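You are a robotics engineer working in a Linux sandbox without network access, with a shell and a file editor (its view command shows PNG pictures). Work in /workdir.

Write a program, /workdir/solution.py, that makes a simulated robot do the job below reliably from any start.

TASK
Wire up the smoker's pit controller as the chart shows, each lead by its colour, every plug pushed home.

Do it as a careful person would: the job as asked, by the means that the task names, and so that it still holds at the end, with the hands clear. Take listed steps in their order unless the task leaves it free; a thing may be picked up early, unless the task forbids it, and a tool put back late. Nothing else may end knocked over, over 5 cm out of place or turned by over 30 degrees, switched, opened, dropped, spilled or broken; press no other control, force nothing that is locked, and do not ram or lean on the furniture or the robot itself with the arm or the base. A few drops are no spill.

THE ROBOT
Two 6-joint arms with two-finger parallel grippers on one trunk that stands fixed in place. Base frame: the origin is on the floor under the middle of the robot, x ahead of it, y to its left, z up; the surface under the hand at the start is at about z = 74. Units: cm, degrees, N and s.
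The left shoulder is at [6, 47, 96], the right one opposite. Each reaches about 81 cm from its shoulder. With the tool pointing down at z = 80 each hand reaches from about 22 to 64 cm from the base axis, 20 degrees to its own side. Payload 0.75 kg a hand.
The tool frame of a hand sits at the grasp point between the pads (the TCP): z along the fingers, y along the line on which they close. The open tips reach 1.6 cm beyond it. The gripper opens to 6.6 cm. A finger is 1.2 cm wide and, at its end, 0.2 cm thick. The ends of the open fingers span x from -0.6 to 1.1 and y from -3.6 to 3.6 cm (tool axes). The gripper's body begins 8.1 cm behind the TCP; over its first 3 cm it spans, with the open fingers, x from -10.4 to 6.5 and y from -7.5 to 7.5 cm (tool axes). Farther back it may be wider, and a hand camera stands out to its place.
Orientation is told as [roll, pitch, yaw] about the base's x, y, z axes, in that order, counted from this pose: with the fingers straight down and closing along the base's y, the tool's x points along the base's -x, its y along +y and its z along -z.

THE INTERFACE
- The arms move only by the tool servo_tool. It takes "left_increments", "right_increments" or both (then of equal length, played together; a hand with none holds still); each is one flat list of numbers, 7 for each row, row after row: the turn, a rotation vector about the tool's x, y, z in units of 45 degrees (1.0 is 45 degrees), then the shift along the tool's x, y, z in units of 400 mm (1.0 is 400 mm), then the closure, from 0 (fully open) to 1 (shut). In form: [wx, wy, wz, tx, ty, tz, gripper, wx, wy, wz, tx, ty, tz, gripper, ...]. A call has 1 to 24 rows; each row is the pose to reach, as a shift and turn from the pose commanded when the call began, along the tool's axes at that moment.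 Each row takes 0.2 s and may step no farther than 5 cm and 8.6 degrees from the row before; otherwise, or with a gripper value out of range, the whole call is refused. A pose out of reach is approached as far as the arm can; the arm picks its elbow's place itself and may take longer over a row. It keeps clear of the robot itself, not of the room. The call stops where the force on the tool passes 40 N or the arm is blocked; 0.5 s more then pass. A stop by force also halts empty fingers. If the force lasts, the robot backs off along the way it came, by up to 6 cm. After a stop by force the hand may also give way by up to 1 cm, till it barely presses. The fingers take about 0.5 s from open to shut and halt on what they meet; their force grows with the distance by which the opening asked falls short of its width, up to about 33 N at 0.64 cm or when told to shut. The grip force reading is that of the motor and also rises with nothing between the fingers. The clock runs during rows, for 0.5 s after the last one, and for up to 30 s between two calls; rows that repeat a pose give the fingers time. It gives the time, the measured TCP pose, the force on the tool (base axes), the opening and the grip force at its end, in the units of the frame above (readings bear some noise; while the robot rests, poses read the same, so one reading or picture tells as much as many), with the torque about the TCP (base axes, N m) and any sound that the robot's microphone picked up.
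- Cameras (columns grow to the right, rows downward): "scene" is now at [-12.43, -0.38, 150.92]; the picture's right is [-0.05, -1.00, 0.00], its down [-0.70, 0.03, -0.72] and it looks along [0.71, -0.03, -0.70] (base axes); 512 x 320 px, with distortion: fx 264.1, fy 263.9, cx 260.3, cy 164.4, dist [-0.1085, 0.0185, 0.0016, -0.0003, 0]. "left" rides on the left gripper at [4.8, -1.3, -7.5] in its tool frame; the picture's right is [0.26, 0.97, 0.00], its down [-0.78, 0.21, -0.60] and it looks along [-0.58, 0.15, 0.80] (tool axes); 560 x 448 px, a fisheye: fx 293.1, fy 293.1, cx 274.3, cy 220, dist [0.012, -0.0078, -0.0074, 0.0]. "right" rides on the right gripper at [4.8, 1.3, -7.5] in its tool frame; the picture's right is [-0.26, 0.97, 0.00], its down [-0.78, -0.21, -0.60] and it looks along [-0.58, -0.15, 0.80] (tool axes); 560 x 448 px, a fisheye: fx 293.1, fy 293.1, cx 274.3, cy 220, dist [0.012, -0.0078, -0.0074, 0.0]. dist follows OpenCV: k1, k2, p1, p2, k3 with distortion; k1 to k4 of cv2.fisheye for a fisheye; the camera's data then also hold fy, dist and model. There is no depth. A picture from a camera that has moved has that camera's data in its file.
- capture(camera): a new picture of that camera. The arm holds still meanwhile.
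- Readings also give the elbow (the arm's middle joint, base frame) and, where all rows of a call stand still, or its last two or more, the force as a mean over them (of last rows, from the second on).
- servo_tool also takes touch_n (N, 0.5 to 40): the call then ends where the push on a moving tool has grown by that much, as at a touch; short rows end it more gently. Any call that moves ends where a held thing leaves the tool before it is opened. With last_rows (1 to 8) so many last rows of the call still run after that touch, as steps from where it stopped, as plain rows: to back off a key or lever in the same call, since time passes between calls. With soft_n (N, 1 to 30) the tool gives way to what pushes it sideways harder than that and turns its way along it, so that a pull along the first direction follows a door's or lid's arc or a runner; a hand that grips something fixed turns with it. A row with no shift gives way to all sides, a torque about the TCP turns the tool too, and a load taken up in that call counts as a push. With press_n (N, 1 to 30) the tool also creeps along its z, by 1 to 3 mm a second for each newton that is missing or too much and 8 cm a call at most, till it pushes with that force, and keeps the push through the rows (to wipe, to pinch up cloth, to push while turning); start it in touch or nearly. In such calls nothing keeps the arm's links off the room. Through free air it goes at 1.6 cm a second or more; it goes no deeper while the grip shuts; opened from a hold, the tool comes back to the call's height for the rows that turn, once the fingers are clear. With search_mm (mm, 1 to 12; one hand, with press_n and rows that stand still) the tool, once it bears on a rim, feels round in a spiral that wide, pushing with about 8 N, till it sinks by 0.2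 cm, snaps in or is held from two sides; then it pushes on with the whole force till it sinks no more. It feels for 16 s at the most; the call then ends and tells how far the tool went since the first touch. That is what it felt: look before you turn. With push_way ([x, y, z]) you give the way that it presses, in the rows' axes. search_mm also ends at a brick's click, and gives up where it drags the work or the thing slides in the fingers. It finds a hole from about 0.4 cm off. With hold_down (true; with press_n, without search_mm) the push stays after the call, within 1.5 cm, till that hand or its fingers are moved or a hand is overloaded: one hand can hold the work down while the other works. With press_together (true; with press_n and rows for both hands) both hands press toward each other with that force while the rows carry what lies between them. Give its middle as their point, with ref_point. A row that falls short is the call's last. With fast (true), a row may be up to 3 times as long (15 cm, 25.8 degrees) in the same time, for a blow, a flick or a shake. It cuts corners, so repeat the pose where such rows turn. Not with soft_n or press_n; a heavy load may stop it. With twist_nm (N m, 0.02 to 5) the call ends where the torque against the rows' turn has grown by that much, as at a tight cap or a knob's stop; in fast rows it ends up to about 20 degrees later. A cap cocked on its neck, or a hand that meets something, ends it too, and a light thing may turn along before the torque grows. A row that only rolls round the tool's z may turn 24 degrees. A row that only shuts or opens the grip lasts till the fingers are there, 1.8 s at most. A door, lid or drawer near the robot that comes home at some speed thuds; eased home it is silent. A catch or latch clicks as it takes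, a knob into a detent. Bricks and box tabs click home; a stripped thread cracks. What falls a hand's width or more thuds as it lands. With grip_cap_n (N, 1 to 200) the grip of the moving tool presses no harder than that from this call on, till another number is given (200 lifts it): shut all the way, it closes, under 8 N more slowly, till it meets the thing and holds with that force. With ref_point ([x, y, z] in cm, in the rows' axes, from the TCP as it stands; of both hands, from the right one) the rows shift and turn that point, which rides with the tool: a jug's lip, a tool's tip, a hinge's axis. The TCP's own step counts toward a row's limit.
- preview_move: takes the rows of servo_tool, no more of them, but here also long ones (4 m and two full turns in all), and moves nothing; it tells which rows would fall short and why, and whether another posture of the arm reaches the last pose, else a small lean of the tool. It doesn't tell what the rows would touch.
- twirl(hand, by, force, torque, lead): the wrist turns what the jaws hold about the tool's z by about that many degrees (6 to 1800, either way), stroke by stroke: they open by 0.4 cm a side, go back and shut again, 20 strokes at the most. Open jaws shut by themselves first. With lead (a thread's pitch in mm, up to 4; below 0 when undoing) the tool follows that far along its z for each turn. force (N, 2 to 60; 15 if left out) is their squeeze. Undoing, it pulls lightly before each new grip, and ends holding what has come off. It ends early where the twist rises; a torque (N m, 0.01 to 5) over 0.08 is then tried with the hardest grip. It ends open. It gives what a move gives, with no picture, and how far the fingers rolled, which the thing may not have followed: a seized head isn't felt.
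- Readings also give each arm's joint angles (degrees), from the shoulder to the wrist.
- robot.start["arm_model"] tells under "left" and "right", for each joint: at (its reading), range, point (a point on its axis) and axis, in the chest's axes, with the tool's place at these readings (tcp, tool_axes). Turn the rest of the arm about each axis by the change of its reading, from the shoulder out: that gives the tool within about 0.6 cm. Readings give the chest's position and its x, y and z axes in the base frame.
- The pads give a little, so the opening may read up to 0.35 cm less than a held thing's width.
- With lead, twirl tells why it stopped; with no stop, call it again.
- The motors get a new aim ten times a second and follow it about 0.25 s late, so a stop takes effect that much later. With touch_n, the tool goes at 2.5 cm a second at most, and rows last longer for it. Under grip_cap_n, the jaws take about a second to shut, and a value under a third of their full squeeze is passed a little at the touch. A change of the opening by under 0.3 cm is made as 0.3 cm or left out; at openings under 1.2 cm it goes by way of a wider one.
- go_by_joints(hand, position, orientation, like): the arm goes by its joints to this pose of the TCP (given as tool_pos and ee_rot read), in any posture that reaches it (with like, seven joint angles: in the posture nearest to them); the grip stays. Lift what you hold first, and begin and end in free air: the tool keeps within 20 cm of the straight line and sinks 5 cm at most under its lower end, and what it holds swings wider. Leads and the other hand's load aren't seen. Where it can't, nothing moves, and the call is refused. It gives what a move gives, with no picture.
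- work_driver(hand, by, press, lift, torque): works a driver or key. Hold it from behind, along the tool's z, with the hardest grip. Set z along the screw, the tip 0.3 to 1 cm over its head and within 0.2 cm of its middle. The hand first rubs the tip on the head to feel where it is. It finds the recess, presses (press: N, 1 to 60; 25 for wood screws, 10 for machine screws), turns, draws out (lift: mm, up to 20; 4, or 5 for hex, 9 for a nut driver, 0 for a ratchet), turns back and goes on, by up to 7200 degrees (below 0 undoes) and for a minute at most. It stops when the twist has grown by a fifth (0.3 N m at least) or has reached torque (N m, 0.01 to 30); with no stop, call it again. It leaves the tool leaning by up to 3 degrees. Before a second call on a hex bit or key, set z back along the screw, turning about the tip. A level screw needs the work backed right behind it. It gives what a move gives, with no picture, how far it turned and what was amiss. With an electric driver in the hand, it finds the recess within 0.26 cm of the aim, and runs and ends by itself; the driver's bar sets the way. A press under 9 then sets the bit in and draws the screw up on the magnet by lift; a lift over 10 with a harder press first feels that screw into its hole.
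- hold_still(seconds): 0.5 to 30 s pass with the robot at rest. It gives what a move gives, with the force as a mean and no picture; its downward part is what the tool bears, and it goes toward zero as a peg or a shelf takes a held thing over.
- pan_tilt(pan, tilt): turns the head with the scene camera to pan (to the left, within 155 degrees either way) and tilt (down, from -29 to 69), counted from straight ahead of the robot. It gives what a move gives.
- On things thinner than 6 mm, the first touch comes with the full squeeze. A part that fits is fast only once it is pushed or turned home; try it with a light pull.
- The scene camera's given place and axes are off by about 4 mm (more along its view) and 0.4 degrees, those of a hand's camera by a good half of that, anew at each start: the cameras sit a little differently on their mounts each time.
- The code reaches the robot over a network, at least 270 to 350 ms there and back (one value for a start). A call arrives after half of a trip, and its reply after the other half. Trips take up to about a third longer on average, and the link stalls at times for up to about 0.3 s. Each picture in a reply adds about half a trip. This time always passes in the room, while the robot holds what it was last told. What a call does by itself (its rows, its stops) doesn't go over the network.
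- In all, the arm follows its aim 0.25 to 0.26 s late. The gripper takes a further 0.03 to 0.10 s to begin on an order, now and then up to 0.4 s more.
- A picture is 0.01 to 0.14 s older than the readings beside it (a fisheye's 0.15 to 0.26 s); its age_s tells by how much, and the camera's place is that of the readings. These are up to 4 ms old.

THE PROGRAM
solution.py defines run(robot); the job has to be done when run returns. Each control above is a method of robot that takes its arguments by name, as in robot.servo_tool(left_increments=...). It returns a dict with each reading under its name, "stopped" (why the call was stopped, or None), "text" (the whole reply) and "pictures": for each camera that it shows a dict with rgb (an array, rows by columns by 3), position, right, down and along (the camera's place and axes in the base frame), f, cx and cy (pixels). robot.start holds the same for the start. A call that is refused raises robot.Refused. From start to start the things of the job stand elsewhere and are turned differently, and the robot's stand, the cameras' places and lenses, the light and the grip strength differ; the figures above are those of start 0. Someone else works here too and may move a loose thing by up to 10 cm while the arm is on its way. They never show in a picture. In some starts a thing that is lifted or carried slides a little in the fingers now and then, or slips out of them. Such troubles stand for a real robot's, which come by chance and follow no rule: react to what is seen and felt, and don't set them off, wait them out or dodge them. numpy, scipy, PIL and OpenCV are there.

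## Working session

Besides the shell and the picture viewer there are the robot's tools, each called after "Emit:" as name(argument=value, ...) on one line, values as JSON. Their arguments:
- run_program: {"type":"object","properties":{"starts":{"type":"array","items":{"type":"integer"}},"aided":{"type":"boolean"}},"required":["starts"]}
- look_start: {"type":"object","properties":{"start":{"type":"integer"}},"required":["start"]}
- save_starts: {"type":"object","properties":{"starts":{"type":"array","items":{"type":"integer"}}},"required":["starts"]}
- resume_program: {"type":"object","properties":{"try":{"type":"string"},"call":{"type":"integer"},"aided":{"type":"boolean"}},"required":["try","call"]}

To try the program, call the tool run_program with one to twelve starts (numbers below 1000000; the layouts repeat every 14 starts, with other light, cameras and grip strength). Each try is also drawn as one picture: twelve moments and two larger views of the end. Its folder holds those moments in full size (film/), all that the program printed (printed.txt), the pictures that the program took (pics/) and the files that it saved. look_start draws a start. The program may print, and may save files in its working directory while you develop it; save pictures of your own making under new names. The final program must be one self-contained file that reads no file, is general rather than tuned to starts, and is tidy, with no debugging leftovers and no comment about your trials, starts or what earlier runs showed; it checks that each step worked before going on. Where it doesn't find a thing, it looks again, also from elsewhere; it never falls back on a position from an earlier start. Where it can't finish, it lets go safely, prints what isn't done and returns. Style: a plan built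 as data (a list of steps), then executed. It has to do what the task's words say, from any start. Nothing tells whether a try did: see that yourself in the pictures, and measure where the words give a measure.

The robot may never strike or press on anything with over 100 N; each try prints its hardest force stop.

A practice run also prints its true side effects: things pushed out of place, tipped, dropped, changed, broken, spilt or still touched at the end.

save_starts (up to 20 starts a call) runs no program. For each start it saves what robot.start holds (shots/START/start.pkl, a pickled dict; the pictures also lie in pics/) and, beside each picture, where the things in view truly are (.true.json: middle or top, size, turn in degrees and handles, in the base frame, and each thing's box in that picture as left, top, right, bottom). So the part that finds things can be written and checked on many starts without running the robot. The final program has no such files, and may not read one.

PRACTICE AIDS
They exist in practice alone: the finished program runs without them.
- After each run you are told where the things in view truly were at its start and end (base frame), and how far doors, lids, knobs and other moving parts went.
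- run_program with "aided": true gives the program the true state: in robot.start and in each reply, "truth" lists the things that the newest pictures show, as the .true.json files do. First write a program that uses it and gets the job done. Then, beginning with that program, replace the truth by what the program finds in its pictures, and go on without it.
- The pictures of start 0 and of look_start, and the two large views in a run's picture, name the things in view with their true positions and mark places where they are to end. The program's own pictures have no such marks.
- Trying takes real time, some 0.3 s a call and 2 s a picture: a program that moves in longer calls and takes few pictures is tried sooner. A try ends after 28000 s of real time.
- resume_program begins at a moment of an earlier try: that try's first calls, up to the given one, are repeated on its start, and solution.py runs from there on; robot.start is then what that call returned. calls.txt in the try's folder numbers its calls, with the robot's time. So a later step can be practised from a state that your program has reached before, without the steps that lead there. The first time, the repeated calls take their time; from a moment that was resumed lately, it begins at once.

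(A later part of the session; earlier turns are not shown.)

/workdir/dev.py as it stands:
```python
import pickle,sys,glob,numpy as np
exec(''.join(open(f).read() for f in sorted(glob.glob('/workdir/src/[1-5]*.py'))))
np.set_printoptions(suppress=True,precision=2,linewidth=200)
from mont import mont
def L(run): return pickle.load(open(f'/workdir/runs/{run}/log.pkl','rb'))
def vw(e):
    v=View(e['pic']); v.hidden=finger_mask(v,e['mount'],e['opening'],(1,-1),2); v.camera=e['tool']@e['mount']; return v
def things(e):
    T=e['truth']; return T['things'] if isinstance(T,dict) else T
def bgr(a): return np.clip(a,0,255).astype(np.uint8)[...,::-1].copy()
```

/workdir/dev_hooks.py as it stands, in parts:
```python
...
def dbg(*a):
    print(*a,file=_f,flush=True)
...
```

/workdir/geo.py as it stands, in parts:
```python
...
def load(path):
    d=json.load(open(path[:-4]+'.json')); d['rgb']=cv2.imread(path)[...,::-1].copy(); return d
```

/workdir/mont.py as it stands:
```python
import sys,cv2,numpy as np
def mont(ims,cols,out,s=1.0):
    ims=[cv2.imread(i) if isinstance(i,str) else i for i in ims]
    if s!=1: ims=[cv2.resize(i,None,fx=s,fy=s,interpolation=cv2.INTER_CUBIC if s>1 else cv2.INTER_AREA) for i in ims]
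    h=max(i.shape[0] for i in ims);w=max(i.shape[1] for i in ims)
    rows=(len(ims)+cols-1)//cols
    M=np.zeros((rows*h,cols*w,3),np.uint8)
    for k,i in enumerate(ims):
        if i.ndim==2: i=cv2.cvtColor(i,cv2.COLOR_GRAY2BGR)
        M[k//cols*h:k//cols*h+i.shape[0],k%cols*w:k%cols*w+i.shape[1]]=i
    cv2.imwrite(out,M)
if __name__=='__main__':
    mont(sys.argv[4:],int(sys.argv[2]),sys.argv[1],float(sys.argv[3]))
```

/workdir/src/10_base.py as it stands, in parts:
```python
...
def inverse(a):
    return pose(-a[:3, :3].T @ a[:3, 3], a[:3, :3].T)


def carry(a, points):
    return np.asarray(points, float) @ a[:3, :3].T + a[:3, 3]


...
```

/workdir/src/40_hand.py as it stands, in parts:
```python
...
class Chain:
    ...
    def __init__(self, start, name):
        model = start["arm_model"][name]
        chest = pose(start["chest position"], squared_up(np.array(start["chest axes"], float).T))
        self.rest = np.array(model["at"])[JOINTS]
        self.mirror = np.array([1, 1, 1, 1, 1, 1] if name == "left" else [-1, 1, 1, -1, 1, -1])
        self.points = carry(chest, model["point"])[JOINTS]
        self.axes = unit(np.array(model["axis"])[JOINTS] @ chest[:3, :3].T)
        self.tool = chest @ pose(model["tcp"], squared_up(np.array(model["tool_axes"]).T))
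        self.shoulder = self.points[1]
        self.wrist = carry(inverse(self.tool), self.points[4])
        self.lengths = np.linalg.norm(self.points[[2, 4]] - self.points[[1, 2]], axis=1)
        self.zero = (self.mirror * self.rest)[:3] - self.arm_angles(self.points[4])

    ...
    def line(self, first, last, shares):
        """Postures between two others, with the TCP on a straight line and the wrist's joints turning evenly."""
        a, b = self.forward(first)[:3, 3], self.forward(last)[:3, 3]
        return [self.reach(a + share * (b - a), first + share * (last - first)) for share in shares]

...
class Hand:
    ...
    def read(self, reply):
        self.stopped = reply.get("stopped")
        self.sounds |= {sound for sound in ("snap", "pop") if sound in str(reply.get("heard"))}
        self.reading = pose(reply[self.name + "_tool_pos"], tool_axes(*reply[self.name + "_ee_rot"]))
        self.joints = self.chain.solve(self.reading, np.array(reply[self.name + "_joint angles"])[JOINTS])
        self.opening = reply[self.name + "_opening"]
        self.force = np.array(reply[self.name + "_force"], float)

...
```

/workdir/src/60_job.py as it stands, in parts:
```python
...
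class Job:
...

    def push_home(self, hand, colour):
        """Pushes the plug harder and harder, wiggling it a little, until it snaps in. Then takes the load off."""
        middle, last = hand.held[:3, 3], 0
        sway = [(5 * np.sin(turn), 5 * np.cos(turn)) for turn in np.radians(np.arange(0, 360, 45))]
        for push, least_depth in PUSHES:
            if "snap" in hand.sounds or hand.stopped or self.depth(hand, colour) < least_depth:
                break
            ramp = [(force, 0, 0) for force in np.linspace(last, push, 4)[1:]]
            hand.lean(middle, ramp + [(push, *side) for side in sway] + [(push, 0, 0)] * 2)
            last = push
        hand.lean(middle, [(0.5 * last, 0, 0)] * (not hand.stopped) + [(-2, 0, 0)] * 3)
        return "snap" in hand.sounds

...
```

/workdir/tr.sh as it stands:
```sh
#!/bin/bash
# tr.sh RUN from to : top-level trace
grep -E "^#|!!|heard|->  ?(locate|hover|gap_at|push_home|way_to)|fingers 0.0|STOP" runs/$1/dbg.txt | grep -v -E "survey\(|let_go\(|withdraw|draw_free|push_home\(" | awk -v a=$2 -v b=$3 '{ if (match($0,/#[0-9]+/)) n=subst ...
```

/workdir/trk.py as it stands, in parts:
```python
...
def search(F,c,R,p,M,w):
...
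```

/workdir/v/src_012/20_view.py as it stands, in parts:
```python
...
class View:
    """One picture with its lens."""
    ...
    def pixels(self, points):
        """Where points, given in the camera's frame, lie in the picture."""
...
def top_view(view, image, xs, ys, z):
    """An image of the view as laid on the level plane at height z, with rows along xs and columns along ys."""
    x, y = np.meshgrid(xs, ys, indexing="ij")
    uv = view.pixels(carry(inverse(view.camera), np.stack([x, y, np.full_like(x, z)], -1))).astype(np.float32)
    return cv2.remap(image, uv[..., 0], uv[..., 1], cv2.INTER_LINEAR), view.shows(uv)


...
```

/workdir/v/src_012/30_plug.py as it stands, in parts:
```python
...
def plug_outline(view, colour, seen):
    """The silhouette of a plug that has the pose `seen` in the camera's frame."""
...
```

View /workdir/v/m.png

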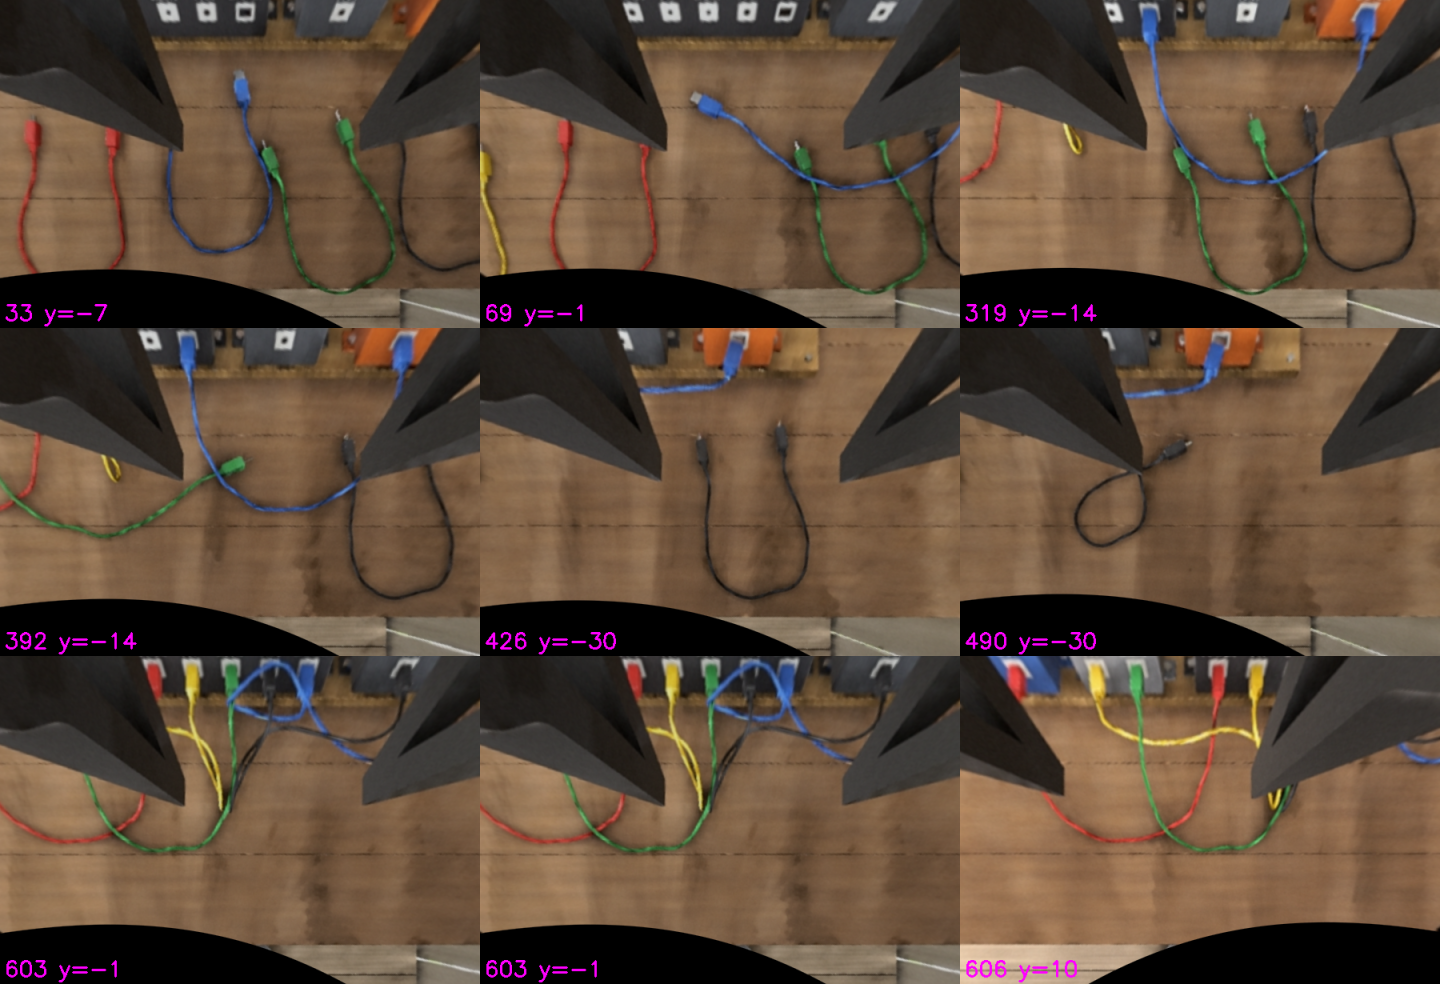

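```bash
cd /workdir; ./tr.sh 013_start32 198 225 | cut -c1-90; ./tr.sh 013_start33 225 240| cut -c1-90; ./tr.sh 013_start37 177 195| cut -c1-90; cat > mv.py <<'E'
"""mv.py cols scale RUNSUFFIX:n ... : looks of several runs (first look after call n), upright"""
from dev import *
import os
ims=[];cache={}
for a in sys.argv[3:]:
    r,n=a.split(':');r=os.environ.get('R','013')+'_start'+r
    l=cache.setdefault(r,None) or L(r);cache[r]=l
    e=next(e for e in l if e['n']>=int(n))
    im=bgr(e['pic']['rgb'])[::-1,::-1].copy()
    if os.environ.get('FIT'):
        v=vw(e)
        for c,P,_ in e.get('fits',[])[:1]:
            seen=inverse(v.camera)@P
            for u in v.pixels(carry(seen,plug_outline(v,c,seen)[:,:3])): cv2.circle(im,(int(round(559-u[0])),int(round(447-u[1]))),0,(255,0,255),-1)
    x0,x1,y0,y1=map(int,os.environ.get('CROP','0,560,0,448').split(','));im=im[y0:y1,x0:x1].copy()
    cv2.putText(im,a.split(':')[0]+':%d'%e['n'],(5,18),0,.6,(255,0,255),2);ims.append(im)
mont(ims,int(sys.argv[1]),'v/m.png',float(sys.argv[2]))
E
CROP=60,500,100,448 python3 mv.py 3 1 32:199 32:202 32:208 33:226 33:229 33:235 37:178 37:181 37:187
```

```text
#198 t=391 plug_in(yellow, hub PIT)
#198 t=391 locate(yellow, hub PIT, [])
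 -> locate [-13.95 28.52] [-12.]
#211 t=418 hover(left, yellow, [-13.95 28.52] [-12.], [0.03 0. 1.58] [180. 14. 180.])
#214 t=424 locate(yellow, hub PIT, [[-13.95 28.52] [-12.]])
 -> locate [-10.5 38.05] [-12.]
#225 t=458 plug_in(yellow, hub PIT)
#225 t=458 locate(yellow, hub PIT, [])
 -> locate [-10.35 37.78] [12.]
#229 t=467 hover(left, yellow, [-10.35 37.78] [12.], [0.03 0. 1.58] [180. 14. 180.])
#231 t=472 locate(yellow, hub PIT, [[-10.35 37.78] [12.]])
 -> locate [-10.35 37.82] [12.]
#235 t=479 hover(left, yellow, [-10.35 37.82] [12.], [0.03 0. 1.58] [180. 14. 180.])
#237 t=484 locate(yellow, hub PIT, [[-10.35 37.78] [12.] [-10.35 37.82] [12.]])
 -> locate [-10.35 37.82] [12.]
#177 t=353 plug_in(yellow, hub PIT)
#177 t=353 locate(yellow, hub PIT, [])
 -> locate [-9. 39.37] [-12.]
#179 t=358 hover(left, yellow, [-9. 39.37] [-12.], [0.03 0. 1.58] [180. 14. 180.])
#181 t=362 locate(yellow, hub PIT, [[-9. 39.37] [-12.]])
 -> locate [-9. 39.4] [-12.]
#183 t=366 hover(left, yellow, [-9. 39.4] [-12.], [0.03 0. 1.58] [180. 14. 180.])
#185 t=369 locate(yellow, hub PIT, [[-9. 39.37] [-12.] [-9. 39.4] [-12.]])
 -> locate [-9. 39.42] [-12.]
#187 t=373 hover(left, yellow, [-9. 39.42] [-12.], [0.03 0. 1.58] [180. 14. 180.])
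#189 t=377 locate(yellow, hub PIT, [[-9. 39.37] [-12.] [-9. 39.4] [-12.] [-9. 39.42] [-12.
 -> locate [-9. 39.32] [-12.]
#191 t=380 hover(left, yellow, [-9. 39.32] [-12.], [0.03 0. 1.58] [180. 14. 180.])
#193 t=384 locate(yellow, hub PIT, [[-9. 39.37] [-12.] [-9. 39.4] [-12.] [-9. 39.42] [-12.
 -> locate [-9. 39.34] [-12.]
#195 t=388 hover(left, yellow, [-9. 39.34] [-12.], [0.03 0. 1.58] [180. 14. 180.])
```

View /workdir/v/m.png

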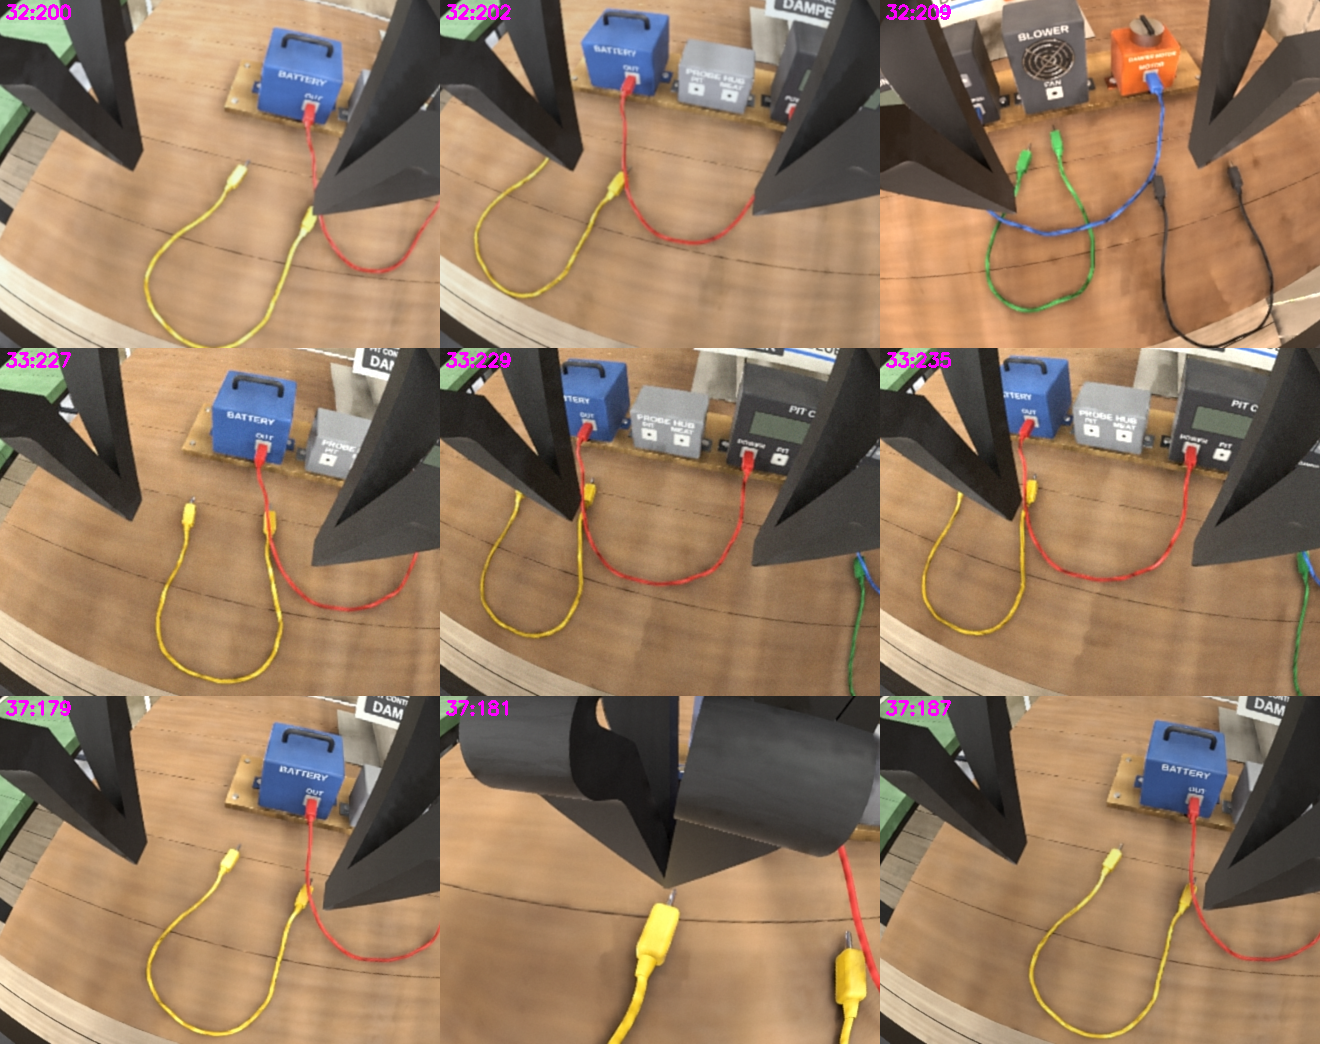

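```bash
cd /workdir; for s in 28 29 31 32 34 36 41; do grep -B7 "has turned" runs/013_start$s/dbg.txt | grep -E "fit |look" | tail -3 | sed -E 's/ +/ /g; s/jump.*//' | cut -c1-150 | sed "s/^/$s/"; done
```

```text
28 #73 look right n=46/75 plates=39 surprise=0.7 
28 fit blue [-0.66 -0.05 -0.25 0.05 3.55 0.26] 74/82 [ -5.67 -32.27 0.14] [0.8 1.8 0.9] true [48.5, -27.0, 78.7] 1 tilt -1 mine [48.5, -27.4, 78.5]
28 fit blue [-0.73 -0.03 -0.18 -0.03 4.52 0.04] 74/82 [ -5.75 -32.26 0.21] [0.7 2.7 0.7] true [48.5, -27.0, 78.7] 1 tilt -1 mine [48.4, -27.4, 78.6]
29 #444 look right n=63/106 plates=41 surprise=0.9 
29 fit black [ 0.04 -0.03 0.04 -0.12 -1.34 0.64] 42/74 [ -3.54 -19.33 -0.08] [-0.1 -0.1 0.2] true [50.5, -24.1, 78.4] 0 tilt -1 mine [51.0, -24.0, 78.0]
29 fit black [ 0.18 -0.03 0.23 0.02 -11.76 0.81] 39/76 [ -3.4 -19.33 0.11] [ -0. -10.6 0.4] true [50.5, -24.1, 78.4] 0 tilt -1 mine [51.1, -24.0, 78.2]
31 #418 look right n=80/122 plates=58 surprise=3.0 
31 fit black [ 0.01 -0.06 0.05 0.07 -1.81 -0.37] 48/74 [ -4.71 -19.03 -0.05] [ 0.6 -1.9 -0.3] true [49.3, -18.8, 78.5] 1 tilt 0 mine [50.4, -19.2, 78.2]
31 fit black [ 0.03 -0.07 0.02 0.13 -3. -0.32] 49/75 [ -4.69 -19.04 -0.08] [ 0.7 -3.1 -0.2] true [49.3, -18.8, 78.5] 1 tilt 0 mine [50.4, -19.3, 78.2]
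32 #870 look right n=56/134 plates=51 surprise=4.2 
32 fit green [-0.02 -0.07 0.22 0.03 0.02 0.01] 3/47 [-5.27 0.07 -0.26] [0.4 0.2 0.2] true [50.6, 0.1, 78.5] 179 tilt -11 mine [48.7, -0.2, 78.0]
32 fit green [ -0.39 0. 0.24 -0.03 -30.05 -0.22] 21/77 [-5.64 0.14 -0.24] [ 0.4 -29.8 -0.3] true [50.6, 0.1, 78.5] 179 tilt -11 mine [48.4, -0.1, 78.1]
34 #443 look right n=69/110 plates=43 surprise=1.8 
34 fit black [ 0.09 -0.06 0.08 -0.16 -2.24 -0.55] 41/75 [ -3.42 -19.25 0.01] [-0. -1.8 0.4] true [50.5, -24.0, 78.6] 1 tilt 2 mine [51.1, -23.8, 78.2]
34 fit black [ 0.19 -0.09 0.06 -0.05 -11.21 -0.05] 47/78 [ -3.32 -19.28 -0.02] [ 0.1 -10.8 0.9] true [50.5, -24.0, 78.6] 1 tilt 2 mine [51.2, -23.9, 78.
36 #597 look right n=67/166 plates=51 surprise=1.3 
36 fit yellow [-0.06 0.01 0.03 0.03 0.13 0.03] 12/51 [-5.27 4.13 -0.09] [-0. -0.1 -0.3] true [46.8, -1.0, 78.6] 6 tilt 0 mine [49.2, -1.0, 77.9]
36 fit yellow [-1.4 0.01 0.16 0.12 15.34 0.49] 34/56 [-6.61 4.14 0.03] [ 0.1 15.2 0.2] true [46.8, -1.0, 78.6] 6 tilt 0 mine [47.9, -1.0, 78.0]
41 #929 look left n=40/144 plates=29 surprise=0.6 LOST 
41 fit green [ 0.21 0.03 0.13 -0.02 1.47 -0.53] 5/61 [-4.95 -0.12 0.17] [-0.3 1.3 -0.7] true [50.6, -0.1, 79.2] -94 tilt 22 mine [49.1, -0.2, 78.2]
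41 fit green [ 1.4 -0.03 0.69 -0.08 -14.72 -0.1 ] 39/49 [-3.76 -0.19 0.74] [ -0.3 -14.8 -0.2] true [50.6, -0.1, 79.2] -94 tilt 22 mine [50.3, -0.3, 78.8
```

```bash
cd /workdir; for s in 32 34 35 41; do echo == $s; grep -E "^#.* (hover|pick)\(|fingers 0.0|lay_down\(" runs/013_start$s/dbg.txt | awk '/green/{g=1} /black|blue|yellow|red/{g=0} g' | sed -E 's/ +/ /g; s/t=[0-9]+ //; s/, \[[^]]*\] \[[-0-9. ]*\]\)$//; s/F .*//; s/ -3\.85//; s/\[ ?-?0\. -?0\. /[/g; s/green, //' | head -24 | tr '\n' ' ' | sed 's/#[0-9]* fingers 0.0//g' | fold -w 200; echo; done
```

```text
== 32
#357 hover(right, [ -6.75 -13.74] [-24.] #359 pick(right, [ -6.9 -13.65] [-24.5]   -> 1.20  #368 lay_down(right, [-8. -2.5] [-30.] #373 hover(left, [-8. -2.5] [-30.] #376 hover(right, [-6.37 -2.67] [3
1.1] #379 hover(left, [-6.44 -1.82] [-15.1] #382 hover(right, [-6.46 -2.34] [18.8] #385 pick(right, [-6.44 -2.11] [-4.2]   -> 1.20  #394 lay_down(right, [-9.5 0.5] [0.] #399 hover(left, [-9.5 0.5] [0.
] #402 hover(right, [-7.32 0.76] [31.6] #405 pick(right, [-7.25 1.06] [2.9]   -> 0.00  #428 hover(right, [-6.9 -0.57] [0.] #431 pick(right, [-6.94 -0.39] [0.]   -> 0.00  #459 hover(right, [-6.75 0.13]
 [0.] #479 hover(right, [-6.75 0.08] [0.] #481 pick(right, [-6.72 0.1] [1.1]   -> 1.68  #490 lay_down(right, [-11. 5.] [0.] #513 hover(right, [-12. 5.1] [12.] 
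== 34
#267 hover(right, [-12.75 -13.12] [-144.] #283 hover(right, [-12.9 -13.12] [-144.] #295 hover(right, [-12.3 -11.59] [12.] #298 pick(right, [-12.3 -11.65] [5.9]   -> 0.59  #321 hover(right, [-11.55 -15
.72] [0.] #324 pick(right, [-11.58 -15.71] [4.3]   -> 0.00  #336 hover(right, [-11.85 -12.82] [0.] #338 pick(right, [-11.9 -12.83] [0.2]   -> 1.21  #347 lay_down(right, [-17. -5.5] [-30.] #352 hover(l
eft, [-17. -5.5] [-30.] #355 pick(left, [-16.41 -5.21] [-17.2]   -> 1.21  #387 hover(right, [-12.3 -13.76] [-72.] #389 pick(right, [-12.45 -13.67] [-67.]   -> 1.21  
== 35
#261 hover(right, [-15.9 -23.82] [-60.] #264 pick(right, [-15.91 -23.76] [-55.2]   -> 1.20  #273 lay_down(right, [-15.5 -4.] [0.] #278 hover(left, [-15.5 -4.] [0.] #281 hover(right, [-16.33 -3.91] [30
.8] #284 pick(right, [-16. -3.94] [30.1]   -> 1.17  #293 lay_down(right, [-20. -1.] [-30.] #298 hover(left, [-20. -1.] [-30.] #301 pick(left, [-21.42 -6.03] [-30.]   -> 0.00  #325 hover(left, [-20.7 -
5.44] [-24.] #327 pick(left, [-20.82 -5.46] [-30.3]   -> 1.68  #336 lay_down(left, [-20. -1.] [-30.] #341 hover(left, [-20. -1.] [-30.] #343 pick(left, [-20.26 -1.39] [-36.1]   -> 0.00  #367 hover(lef
t, [-20.85 -1.82] [-36.] #369 pick(left, [-20.79 -1.75] [-30.4]   -> 0.00  #393 hover(left, [-21.3 -2.56] [-24.] #395 pick(left, [-21.11 -2.46] [-26.] 
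== 41
#253 hover(right, [-10.05 -13.6] [24.] #255 pick(right, [-10.17 -13.4] [27.8]   -> 1.18  #264 lay_down(right, [-9.5 -4.] [-30.] #269 hover(left, [-9.5 -4.] [-30.] #272 pick(left, [-6.02 -2.74] [3.5]  
 -> 0.00  #289 hover(right, [-5.7 -4.08] [0.] #291 pick(right, [-5.81 -4.12] [-0.1]   -> 1.20  #300 lay_down(right, [-9.5 -2.5] [-30.] #305 hover(left, [-9.5 -2.5] [-30.] #308 pick(left, [-6.74 -0.04]
 [7.4]   -> 1.60  #325 hover(right, [-6.75 0.02] [0.] #327 pick(right, [-6.8 0.06] [5.3]   -> 1.20  #336 lay_down(right, [-8. -4.] [-30.] #341 hover(left, [-8. -4.] [-30.] #344 pick(left, [-5.23 -2.56
] [-10.6]   -> 1.63  #361 hover(right, [-5.25 -2.36] [-12.] #363 pick(right, [-5.09 -2.46] [-9.5]   -> 1.18  
```

```bash
cd /workdir; CROP=130,430,170,448 FIT=1 python3 mv.py 5 0.95 32:358 32:374 32:400 32:406 32:429 34:268 34:296 34:322 34:337 34:353 35:262 35:279 35:299 35:326 35:342 41:254 41:270 41:306 41:342 41:362
```

```text
(no output)
```

View /workdir/v/m.png

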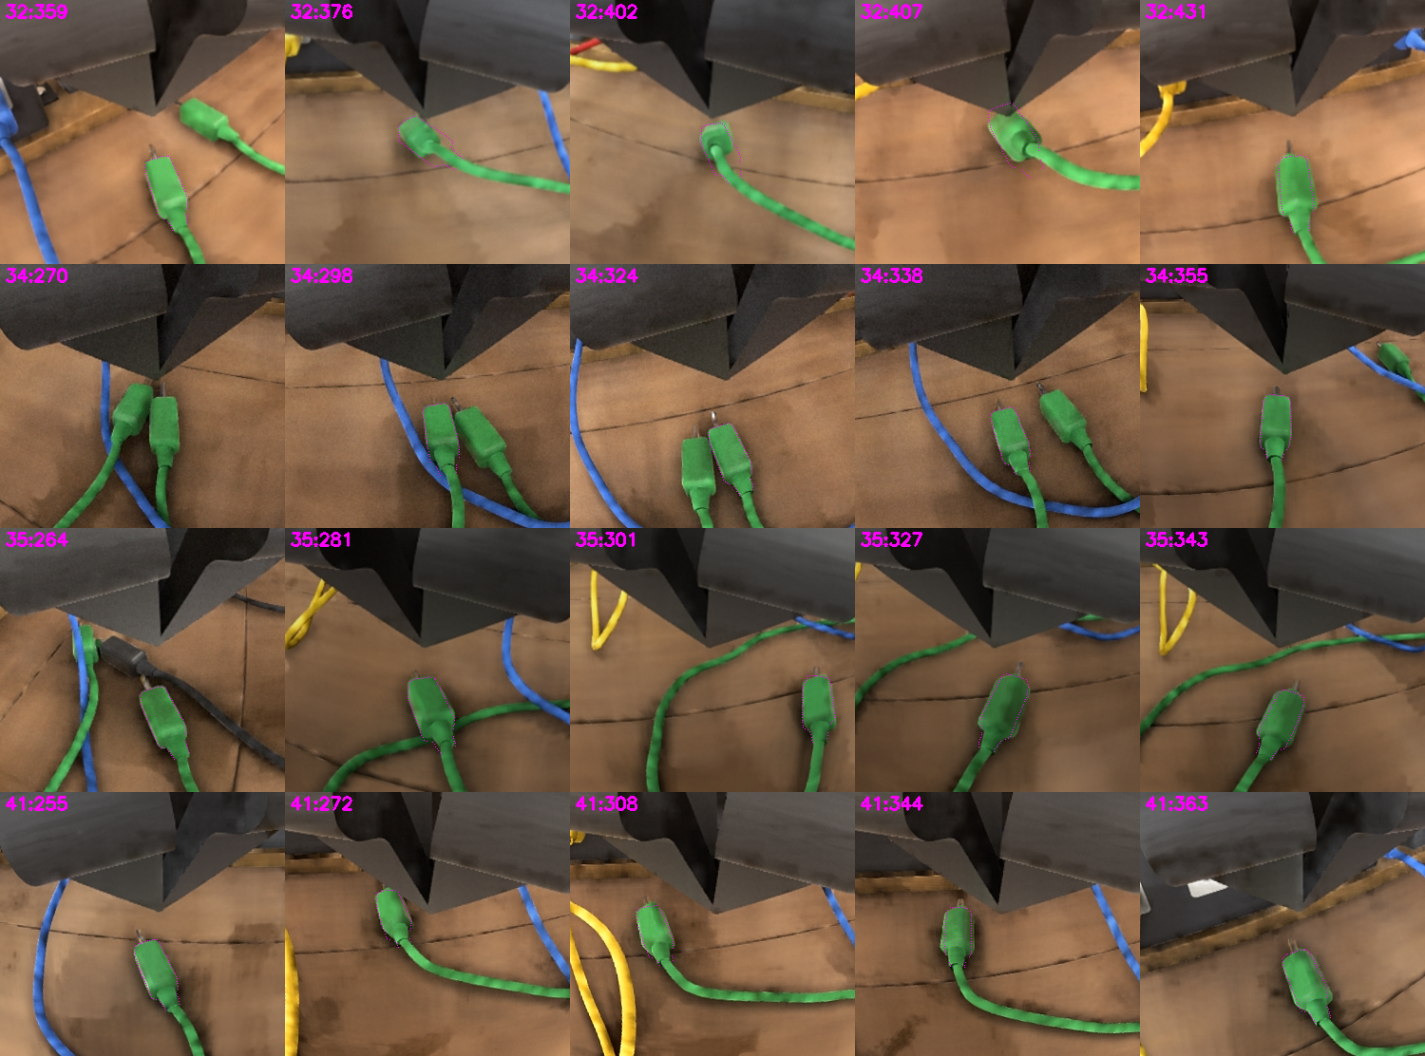

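```bash
cd /workdir; cat > t6.py <<'E'
from dev import *
ims=[]
for s in (0,2,7,13):
    st=pickle.load(open(f'shots/{s}/start.pkl','rb'))
    for c in ('scene',):
        v=View(st['pictures'][c])
        im,sh=top_view(v,st['pictures'][c]['rgb'],np.arange(62,-8,-0.2),np.arange(75,-75,-0.2),74.0)
        im=bgr(im).copy()
        for x in (0,10,20,30): cv2.line(im,(0,int((62-x)/.2)),(25,int((62-x)/.2)),(255,0,255),1);cv2.line(im,(365,int((62-x)/.2)),(385,int((62-x)/.2)),(255,0,255),1)
        for y in range(-60,61,20): cv2.line(im,(int((75-y)/.2),0),(int((75-y)/.2),15),(255,0,255),1)
        ims.append(im)
mont(ims,2,'v/m.png',1)
E
python3 t6.py
```

```text
(no output)
```

View /workdir/v/m.png

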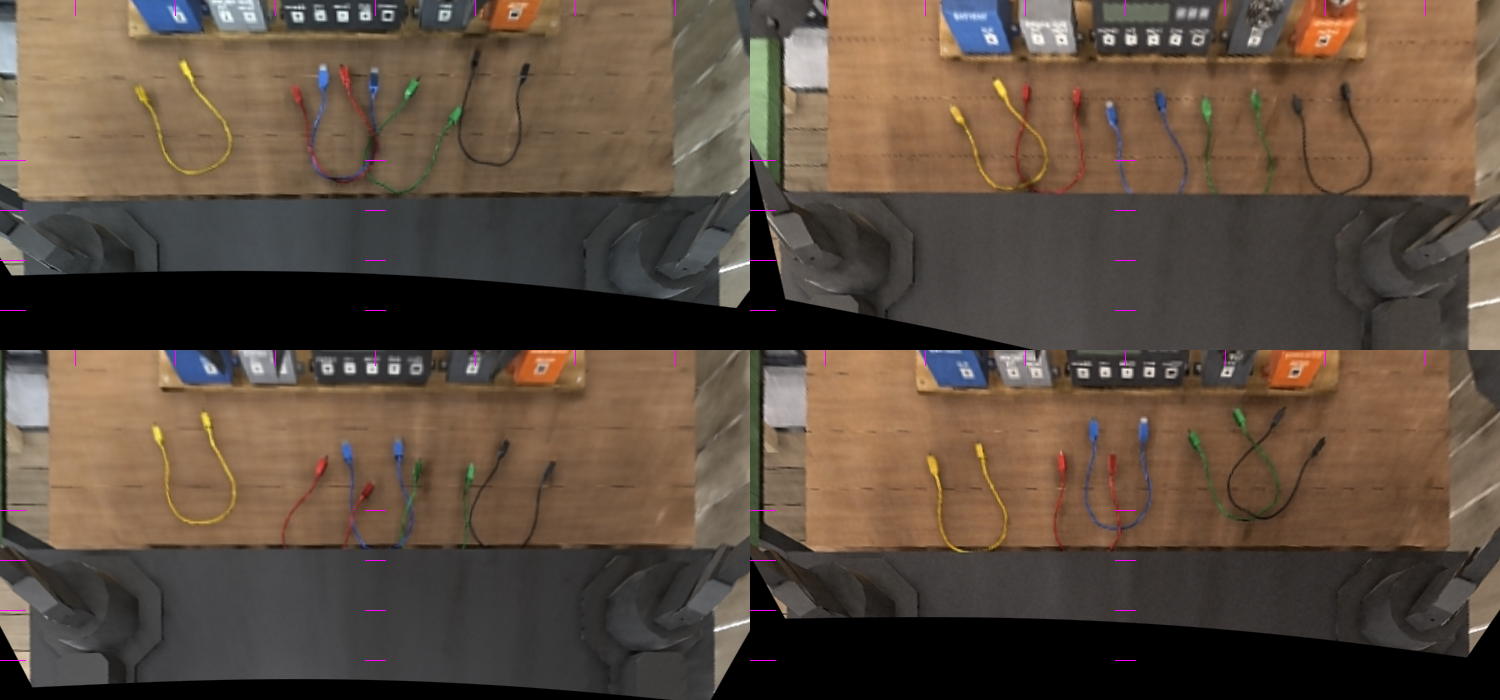

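```bash
cd /workdir; cat > stops.py <<'E'
import pickle,sys,glob,re
for d in sorted(glob.glob('runs/%s*'%sys.argv[1]),key=lambda s:int(s.split('start')[1])):
    C=pickle.load(open(d+'/calls.pkl','rb'));txt=open(d+'/dbg.txt').read()
    heads=[(int(m[1]),m[2]) for m in re.finditer(r'^#(\d+) t=\d+ (\w+\([^\[\n]*)',txt,re.M)]
    for n,k,kw,o in C:
        odd=[l for l in o['text'].split('\n') if re.search('short|clear|reach|block',l)]
        if o.get('stopped') or odd:
            h=list(kw)[0].split('_')[0]
            print(d[-2:],n,[x for m,x in heads if m<n][-1][:34],h,o.get(h+'_tool_pos'),o.get(h+'_ee_rot'),o.get(h+'_force'),re.findall(r'\d+ N',str(o['stopped'])),odd and odd[0][:90])
E
python3 stops.py 013 | grep -v push_home | cut -c1-220; python3 stops.py 013 | grep push_home | awk '{print $1,$2,$3,$4,$(NF-2),$(NF-1)}' | tr '\n' ';' | sed 's/push_home(//g'
```

```text
31 200 pick(left, yellow,  left [38.74, 28.45, 76.91] [-1.0, -30.5, 4.1] [-0.5, -0.2, 2.7] ['59 N'] []
33 948 lay_down(left,  left [26.92, -1.43, 79.24] [-1.6, -39.4, 34.7] [2.8, 14.9, 3.9] [] left hand out of reach, approached as far as the arm can: row 12 (row 12: the arm would me
33 973 pick(left, black,  left [27.9, -0.31, 77.88] [-2.1, -38.8, 7.1] [3.9, -12.9, -7.3] [] left hand out of reach, approached as far as the arm can: row 3 (row 3: the arm would meet
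34 306 pick(right, green,  right [41.95, -15.59, 76.59] [-4.4, -28.1, 16.4] [2.3, 2.6, -5.6] ['40 N'] []
35 468 pick(right, green,  right [41.48, -23.6, 76.05] [-1.5, -42.4, -56.9] [1.4, 1.9, -1.2] ['40 N'] []
35 488 lay_down(right,  right [33.87, -17.93, 82.66] [-3.4, -30.1, -36.9] [3.2, -6.1, -1.7] ['40 N'] []
37 581 lay_down(left,  left [27.45, -7.75, 82.05] [1.0, -44.9, -31.2] [1.0, -2.4, 4.0] [] left hand out of reach, approached as far as the arm can: row 11 (row 11: the arm would me
41 601 pick(right, green,  right [49.26, -0.01, 79.42] [2.9, -26.6, 7.3] [4.2, 11.1, 8.3] ['53 N'] []
41 602 pick(right, green,  right [49.39, -0.17, 79.41] [3.3, -26.8, 7.1] [-4.5, -2.0, 6.7] ['46 N'] []
41 631 let_go(right) right [49.74, -1.07, 77.29] [3.2, -25.6, -1.1] [1.6, 1.8, 3.0] ['47 N'] []
28 151 right, blue) 0.6] [];29 229 left, yellow) ['40 N'];29 246 left, yellow) ['40 N'];29 262 left, yellow) ['40 N'];29 278 left, yellow) ['40 N'];29 294 left, yellow) ['40 N'];29 518 right, black) ['40 N'];29 537 right, black) ['40 N'];29 555 right, black) ['40 N'];29 573 right, black) ['40 N'];30 403 right, black) ['40 N'];30 422 right, black) ['40 N'];30 440 right, black) ['40 N'];32 102 right, blue) ['40 N'];33 404 left, green) ['40 N'];33 462 right, black) ['40 N'];34 517 right, black) ['40 N'];36 476 right, black) ['40 N'];36 494 right, black) ['40 N'];36 512 right, black) ['40 N'];37 480 left, green) ['40 N'];37 496 left, green) ['40 N'];37 513 left, green) ['40 N'];37 530 left, green) ['40 N'];37 546 left, green) ['40 N'];37 563 left, green) ['40 N'];41 684 right, green) ['40 N'];
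```

```bash
cd /workdir; python3 - <<'E'
from dev import *
l=L('013_start35')
es=sorted([e for e in l if 'tool' in e],key=lambda e:(e['tool']@e['mount'])[0,3]+8*(e['tool']@e['mount'])[0,2]+0*e['n'])[:40:7]
ims=[]
for e in es[:4]:
    im=bgr(e['pic']['rgb'])[::-1,::-1].copy();cv2.putText(im,str(e['n']),(5,18),0,.6,(255,0,255),2);ims.append(im);print(e['n'],e['pic']['position'],e['pic']['along'])
ims+=[cv2.resize(cv2.imread('runs/013_start35/film/'+f),(560,448)) for f in sorted(__import__('os').listdir('runs/013_start35/film'))[:1]]
ims+=[cv2.resize(cv2.imread('runs/013_start41/film/'+f),(560,448)) for f in sorted(__import__('os').listdir('runs/013_start41/film'))[:1]]
mont(ims,3,'v/m.png',0.85)
E
```

```text
581 [22.28 -8.13 85.19] [ 0.72 -0.52 -0.46]
441 [23.23 -1.28 84.83] [ 0.87 -0.2  -0.45]
316 [ 26.68 -35.16 105.7 ] [ 0.58 -0.12 -0.8 ]
146 [ 26.81  -5.99 105.44] [ 0.59 -0.14 -0.79]
```

View /workdir/v/m.png

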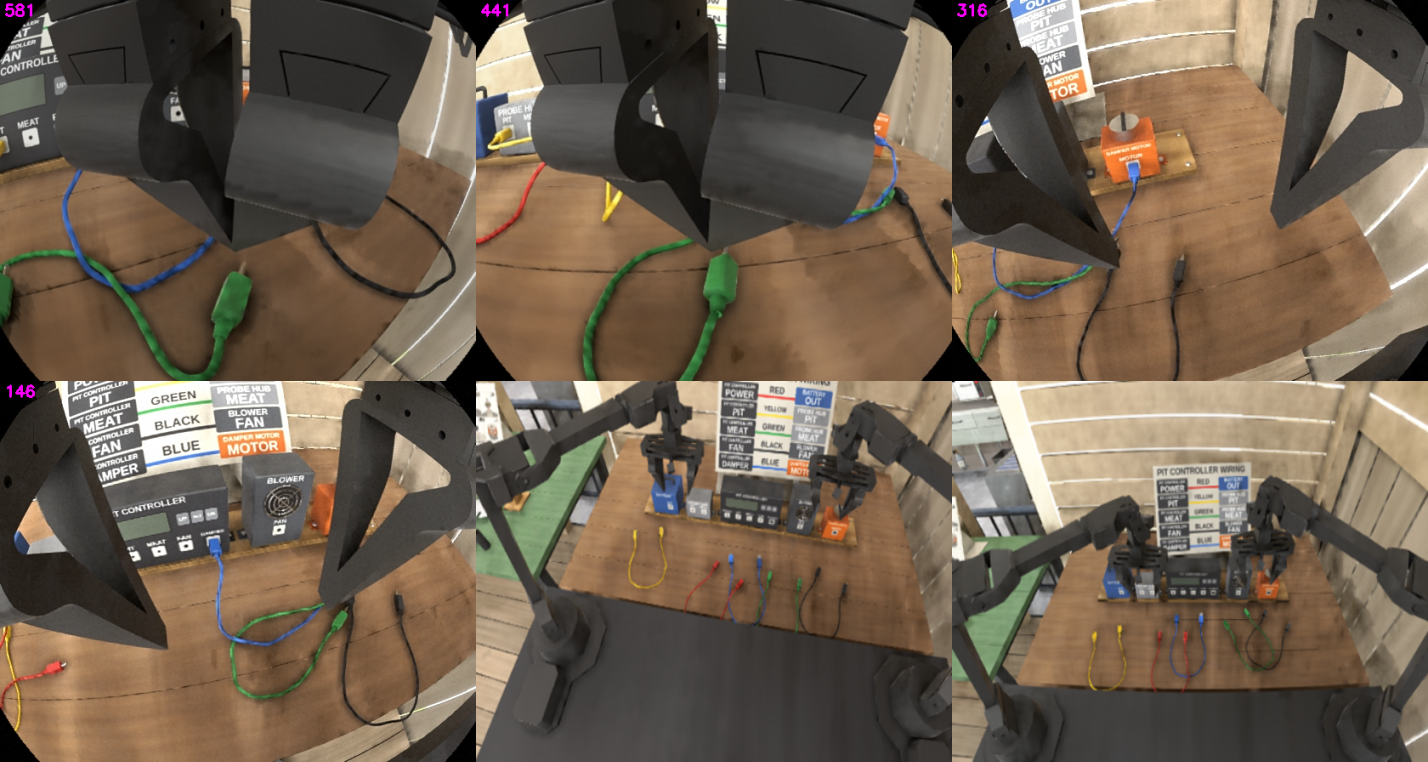

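```bash
cd /workdir; awk '/^#19[0-9] t=.* pick/{p=1} p&&c++<12' runs/013_start31/dbg.txt | sed -E 's/ +/ /g; s/jump.*//' | cut -c1-170; echo; grep -E "#(22[2-9]|230) " runs/013_start29/dbg.txt | sed -E 's/ +/ /g' | cut -c1-150;  CROP=130,430,130,408 FIT=1 python3 mv.py 5 0.95 31:192 31:195 41:597 41:600 29:213 29:217 29:234 29:503 33:389 37:465
```

```text
#192 t=393 pick(left, yellow, [-15.85 27.51 -3.85] [0. 0. 2.6], [-0.49 0. 1.61] [180. 30. 180.])
 #194 look left n=36/49 plates=29 surprise=0.1 
 fit yellow [ 0.48 0.01 -0. -0.15 0.46 -2.45] 54/72 [-15.37 27.54 -3.85] [-0.2 0.5 0.1] true [38.9, 27.3, 74.6] 0 tilt 0 mine [38.4, 27.4, 74.5]
 #195 creep err [ 0.16 -0.08 0.1 ] F [-5.2 2.9 5.5] T [ 0.2 -0.1 0.15] trim [-0.09 0.08 -0.12]
 #196 creep err [ 0.34 -0.26 0.18] F [-0.3 -0.6 2.1] T [ 0.2 -0.11 0.18] trim [-0.29 0.22 -0.23]
 #197 fingers 2.4 -> 2.41 F [-3.2 1.6 2.1] q [ 40. 22. 132. -80. 19. 119.]
 #198 creep err [ 0.34 -0.24 0.23] F [ 0.8 -0.1 3.8] T [-0.06 0.02 0.04] trim [-0.49 0.35 -0.37]
 #199 creep err [ 0.14 -0.1 0.04] F [ 3.3 -1.2 3.7] T [-0.18 0.13 -0.04] trim [-0.57 0.4 -0.39]
 #200 ['stopped in row 1 (left hand): the force on the tool passed its limit at 59 N (the readings are from after the stop); the commanded pose is now the measured one']
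 #200 fingers 0.0 -> 0.00 F [-0.5 -0.2 2.7] q [ 40. 23. 133. -87. 20. 127.]
 !! pick: the fingers missed the yellow plug
#200 t=406 let_go(left)

 #222 creep err [ 0.03 0.03 -0.02] F [-13.2 18.4 3.4] T [-0.18 -0.16 -0.17] trim [ 0.1 -0.12 0.69]
 #223 creep err [-0.06 -0.01 -0.01] F [-12.7 18.7 2.8] T [-0.18 -0.14 -0.14] trim [ 0.13 -0.11 0.69]
 #224 creep err [-0.05 -0.05 -0.01] F [-12.2 17.7 3.3] T [-0.18 -0.1 -0.17] trim [ 0.17 -0.08 0.7 ]
 #225 creep err [-0.08 -0.09 -0.13] F [-14.1 18.4 3.2] T [-0.13 -0.09 -0.05] trim [ 0.21 -0.02 0.77]
#225 t=417 push_home(left, yellow)
 #226 lean 8 F [-11.6 7.5 2.2] T [0.22 0.11 0.03] tip [ 0.42 -0.03 -0.13] 
 #227 lean 14 F [-20. 11.5 2.3] T [-0.23 -0.14 -0.28] tip [ 0.81 -0. -0.13] 
 #228 lean 19 F [-28. 16.6 3.4] T [-0.18 -0.04 -0.23] tip [ 0.93 0. -0.14] 
 #229 ['stopped in row 12 (left hand): the force on the tool passed its limit at 40 N (the readings are from after the stop); the commanded pose is no
 #229 lean 24 F [ 0.5 -2.7 3. ] T [-0.13 -0.13 -0.06] tip [ 1.02 -0.03 -0.11] STOP
 #230 lean -2 F [-4.5 6. 1.2] T [-0.12 -0.07 -0.16] tip [ 1.01 -0.02 -0.1 ] 
#230 t=432 withdraw(left, yellow)
```

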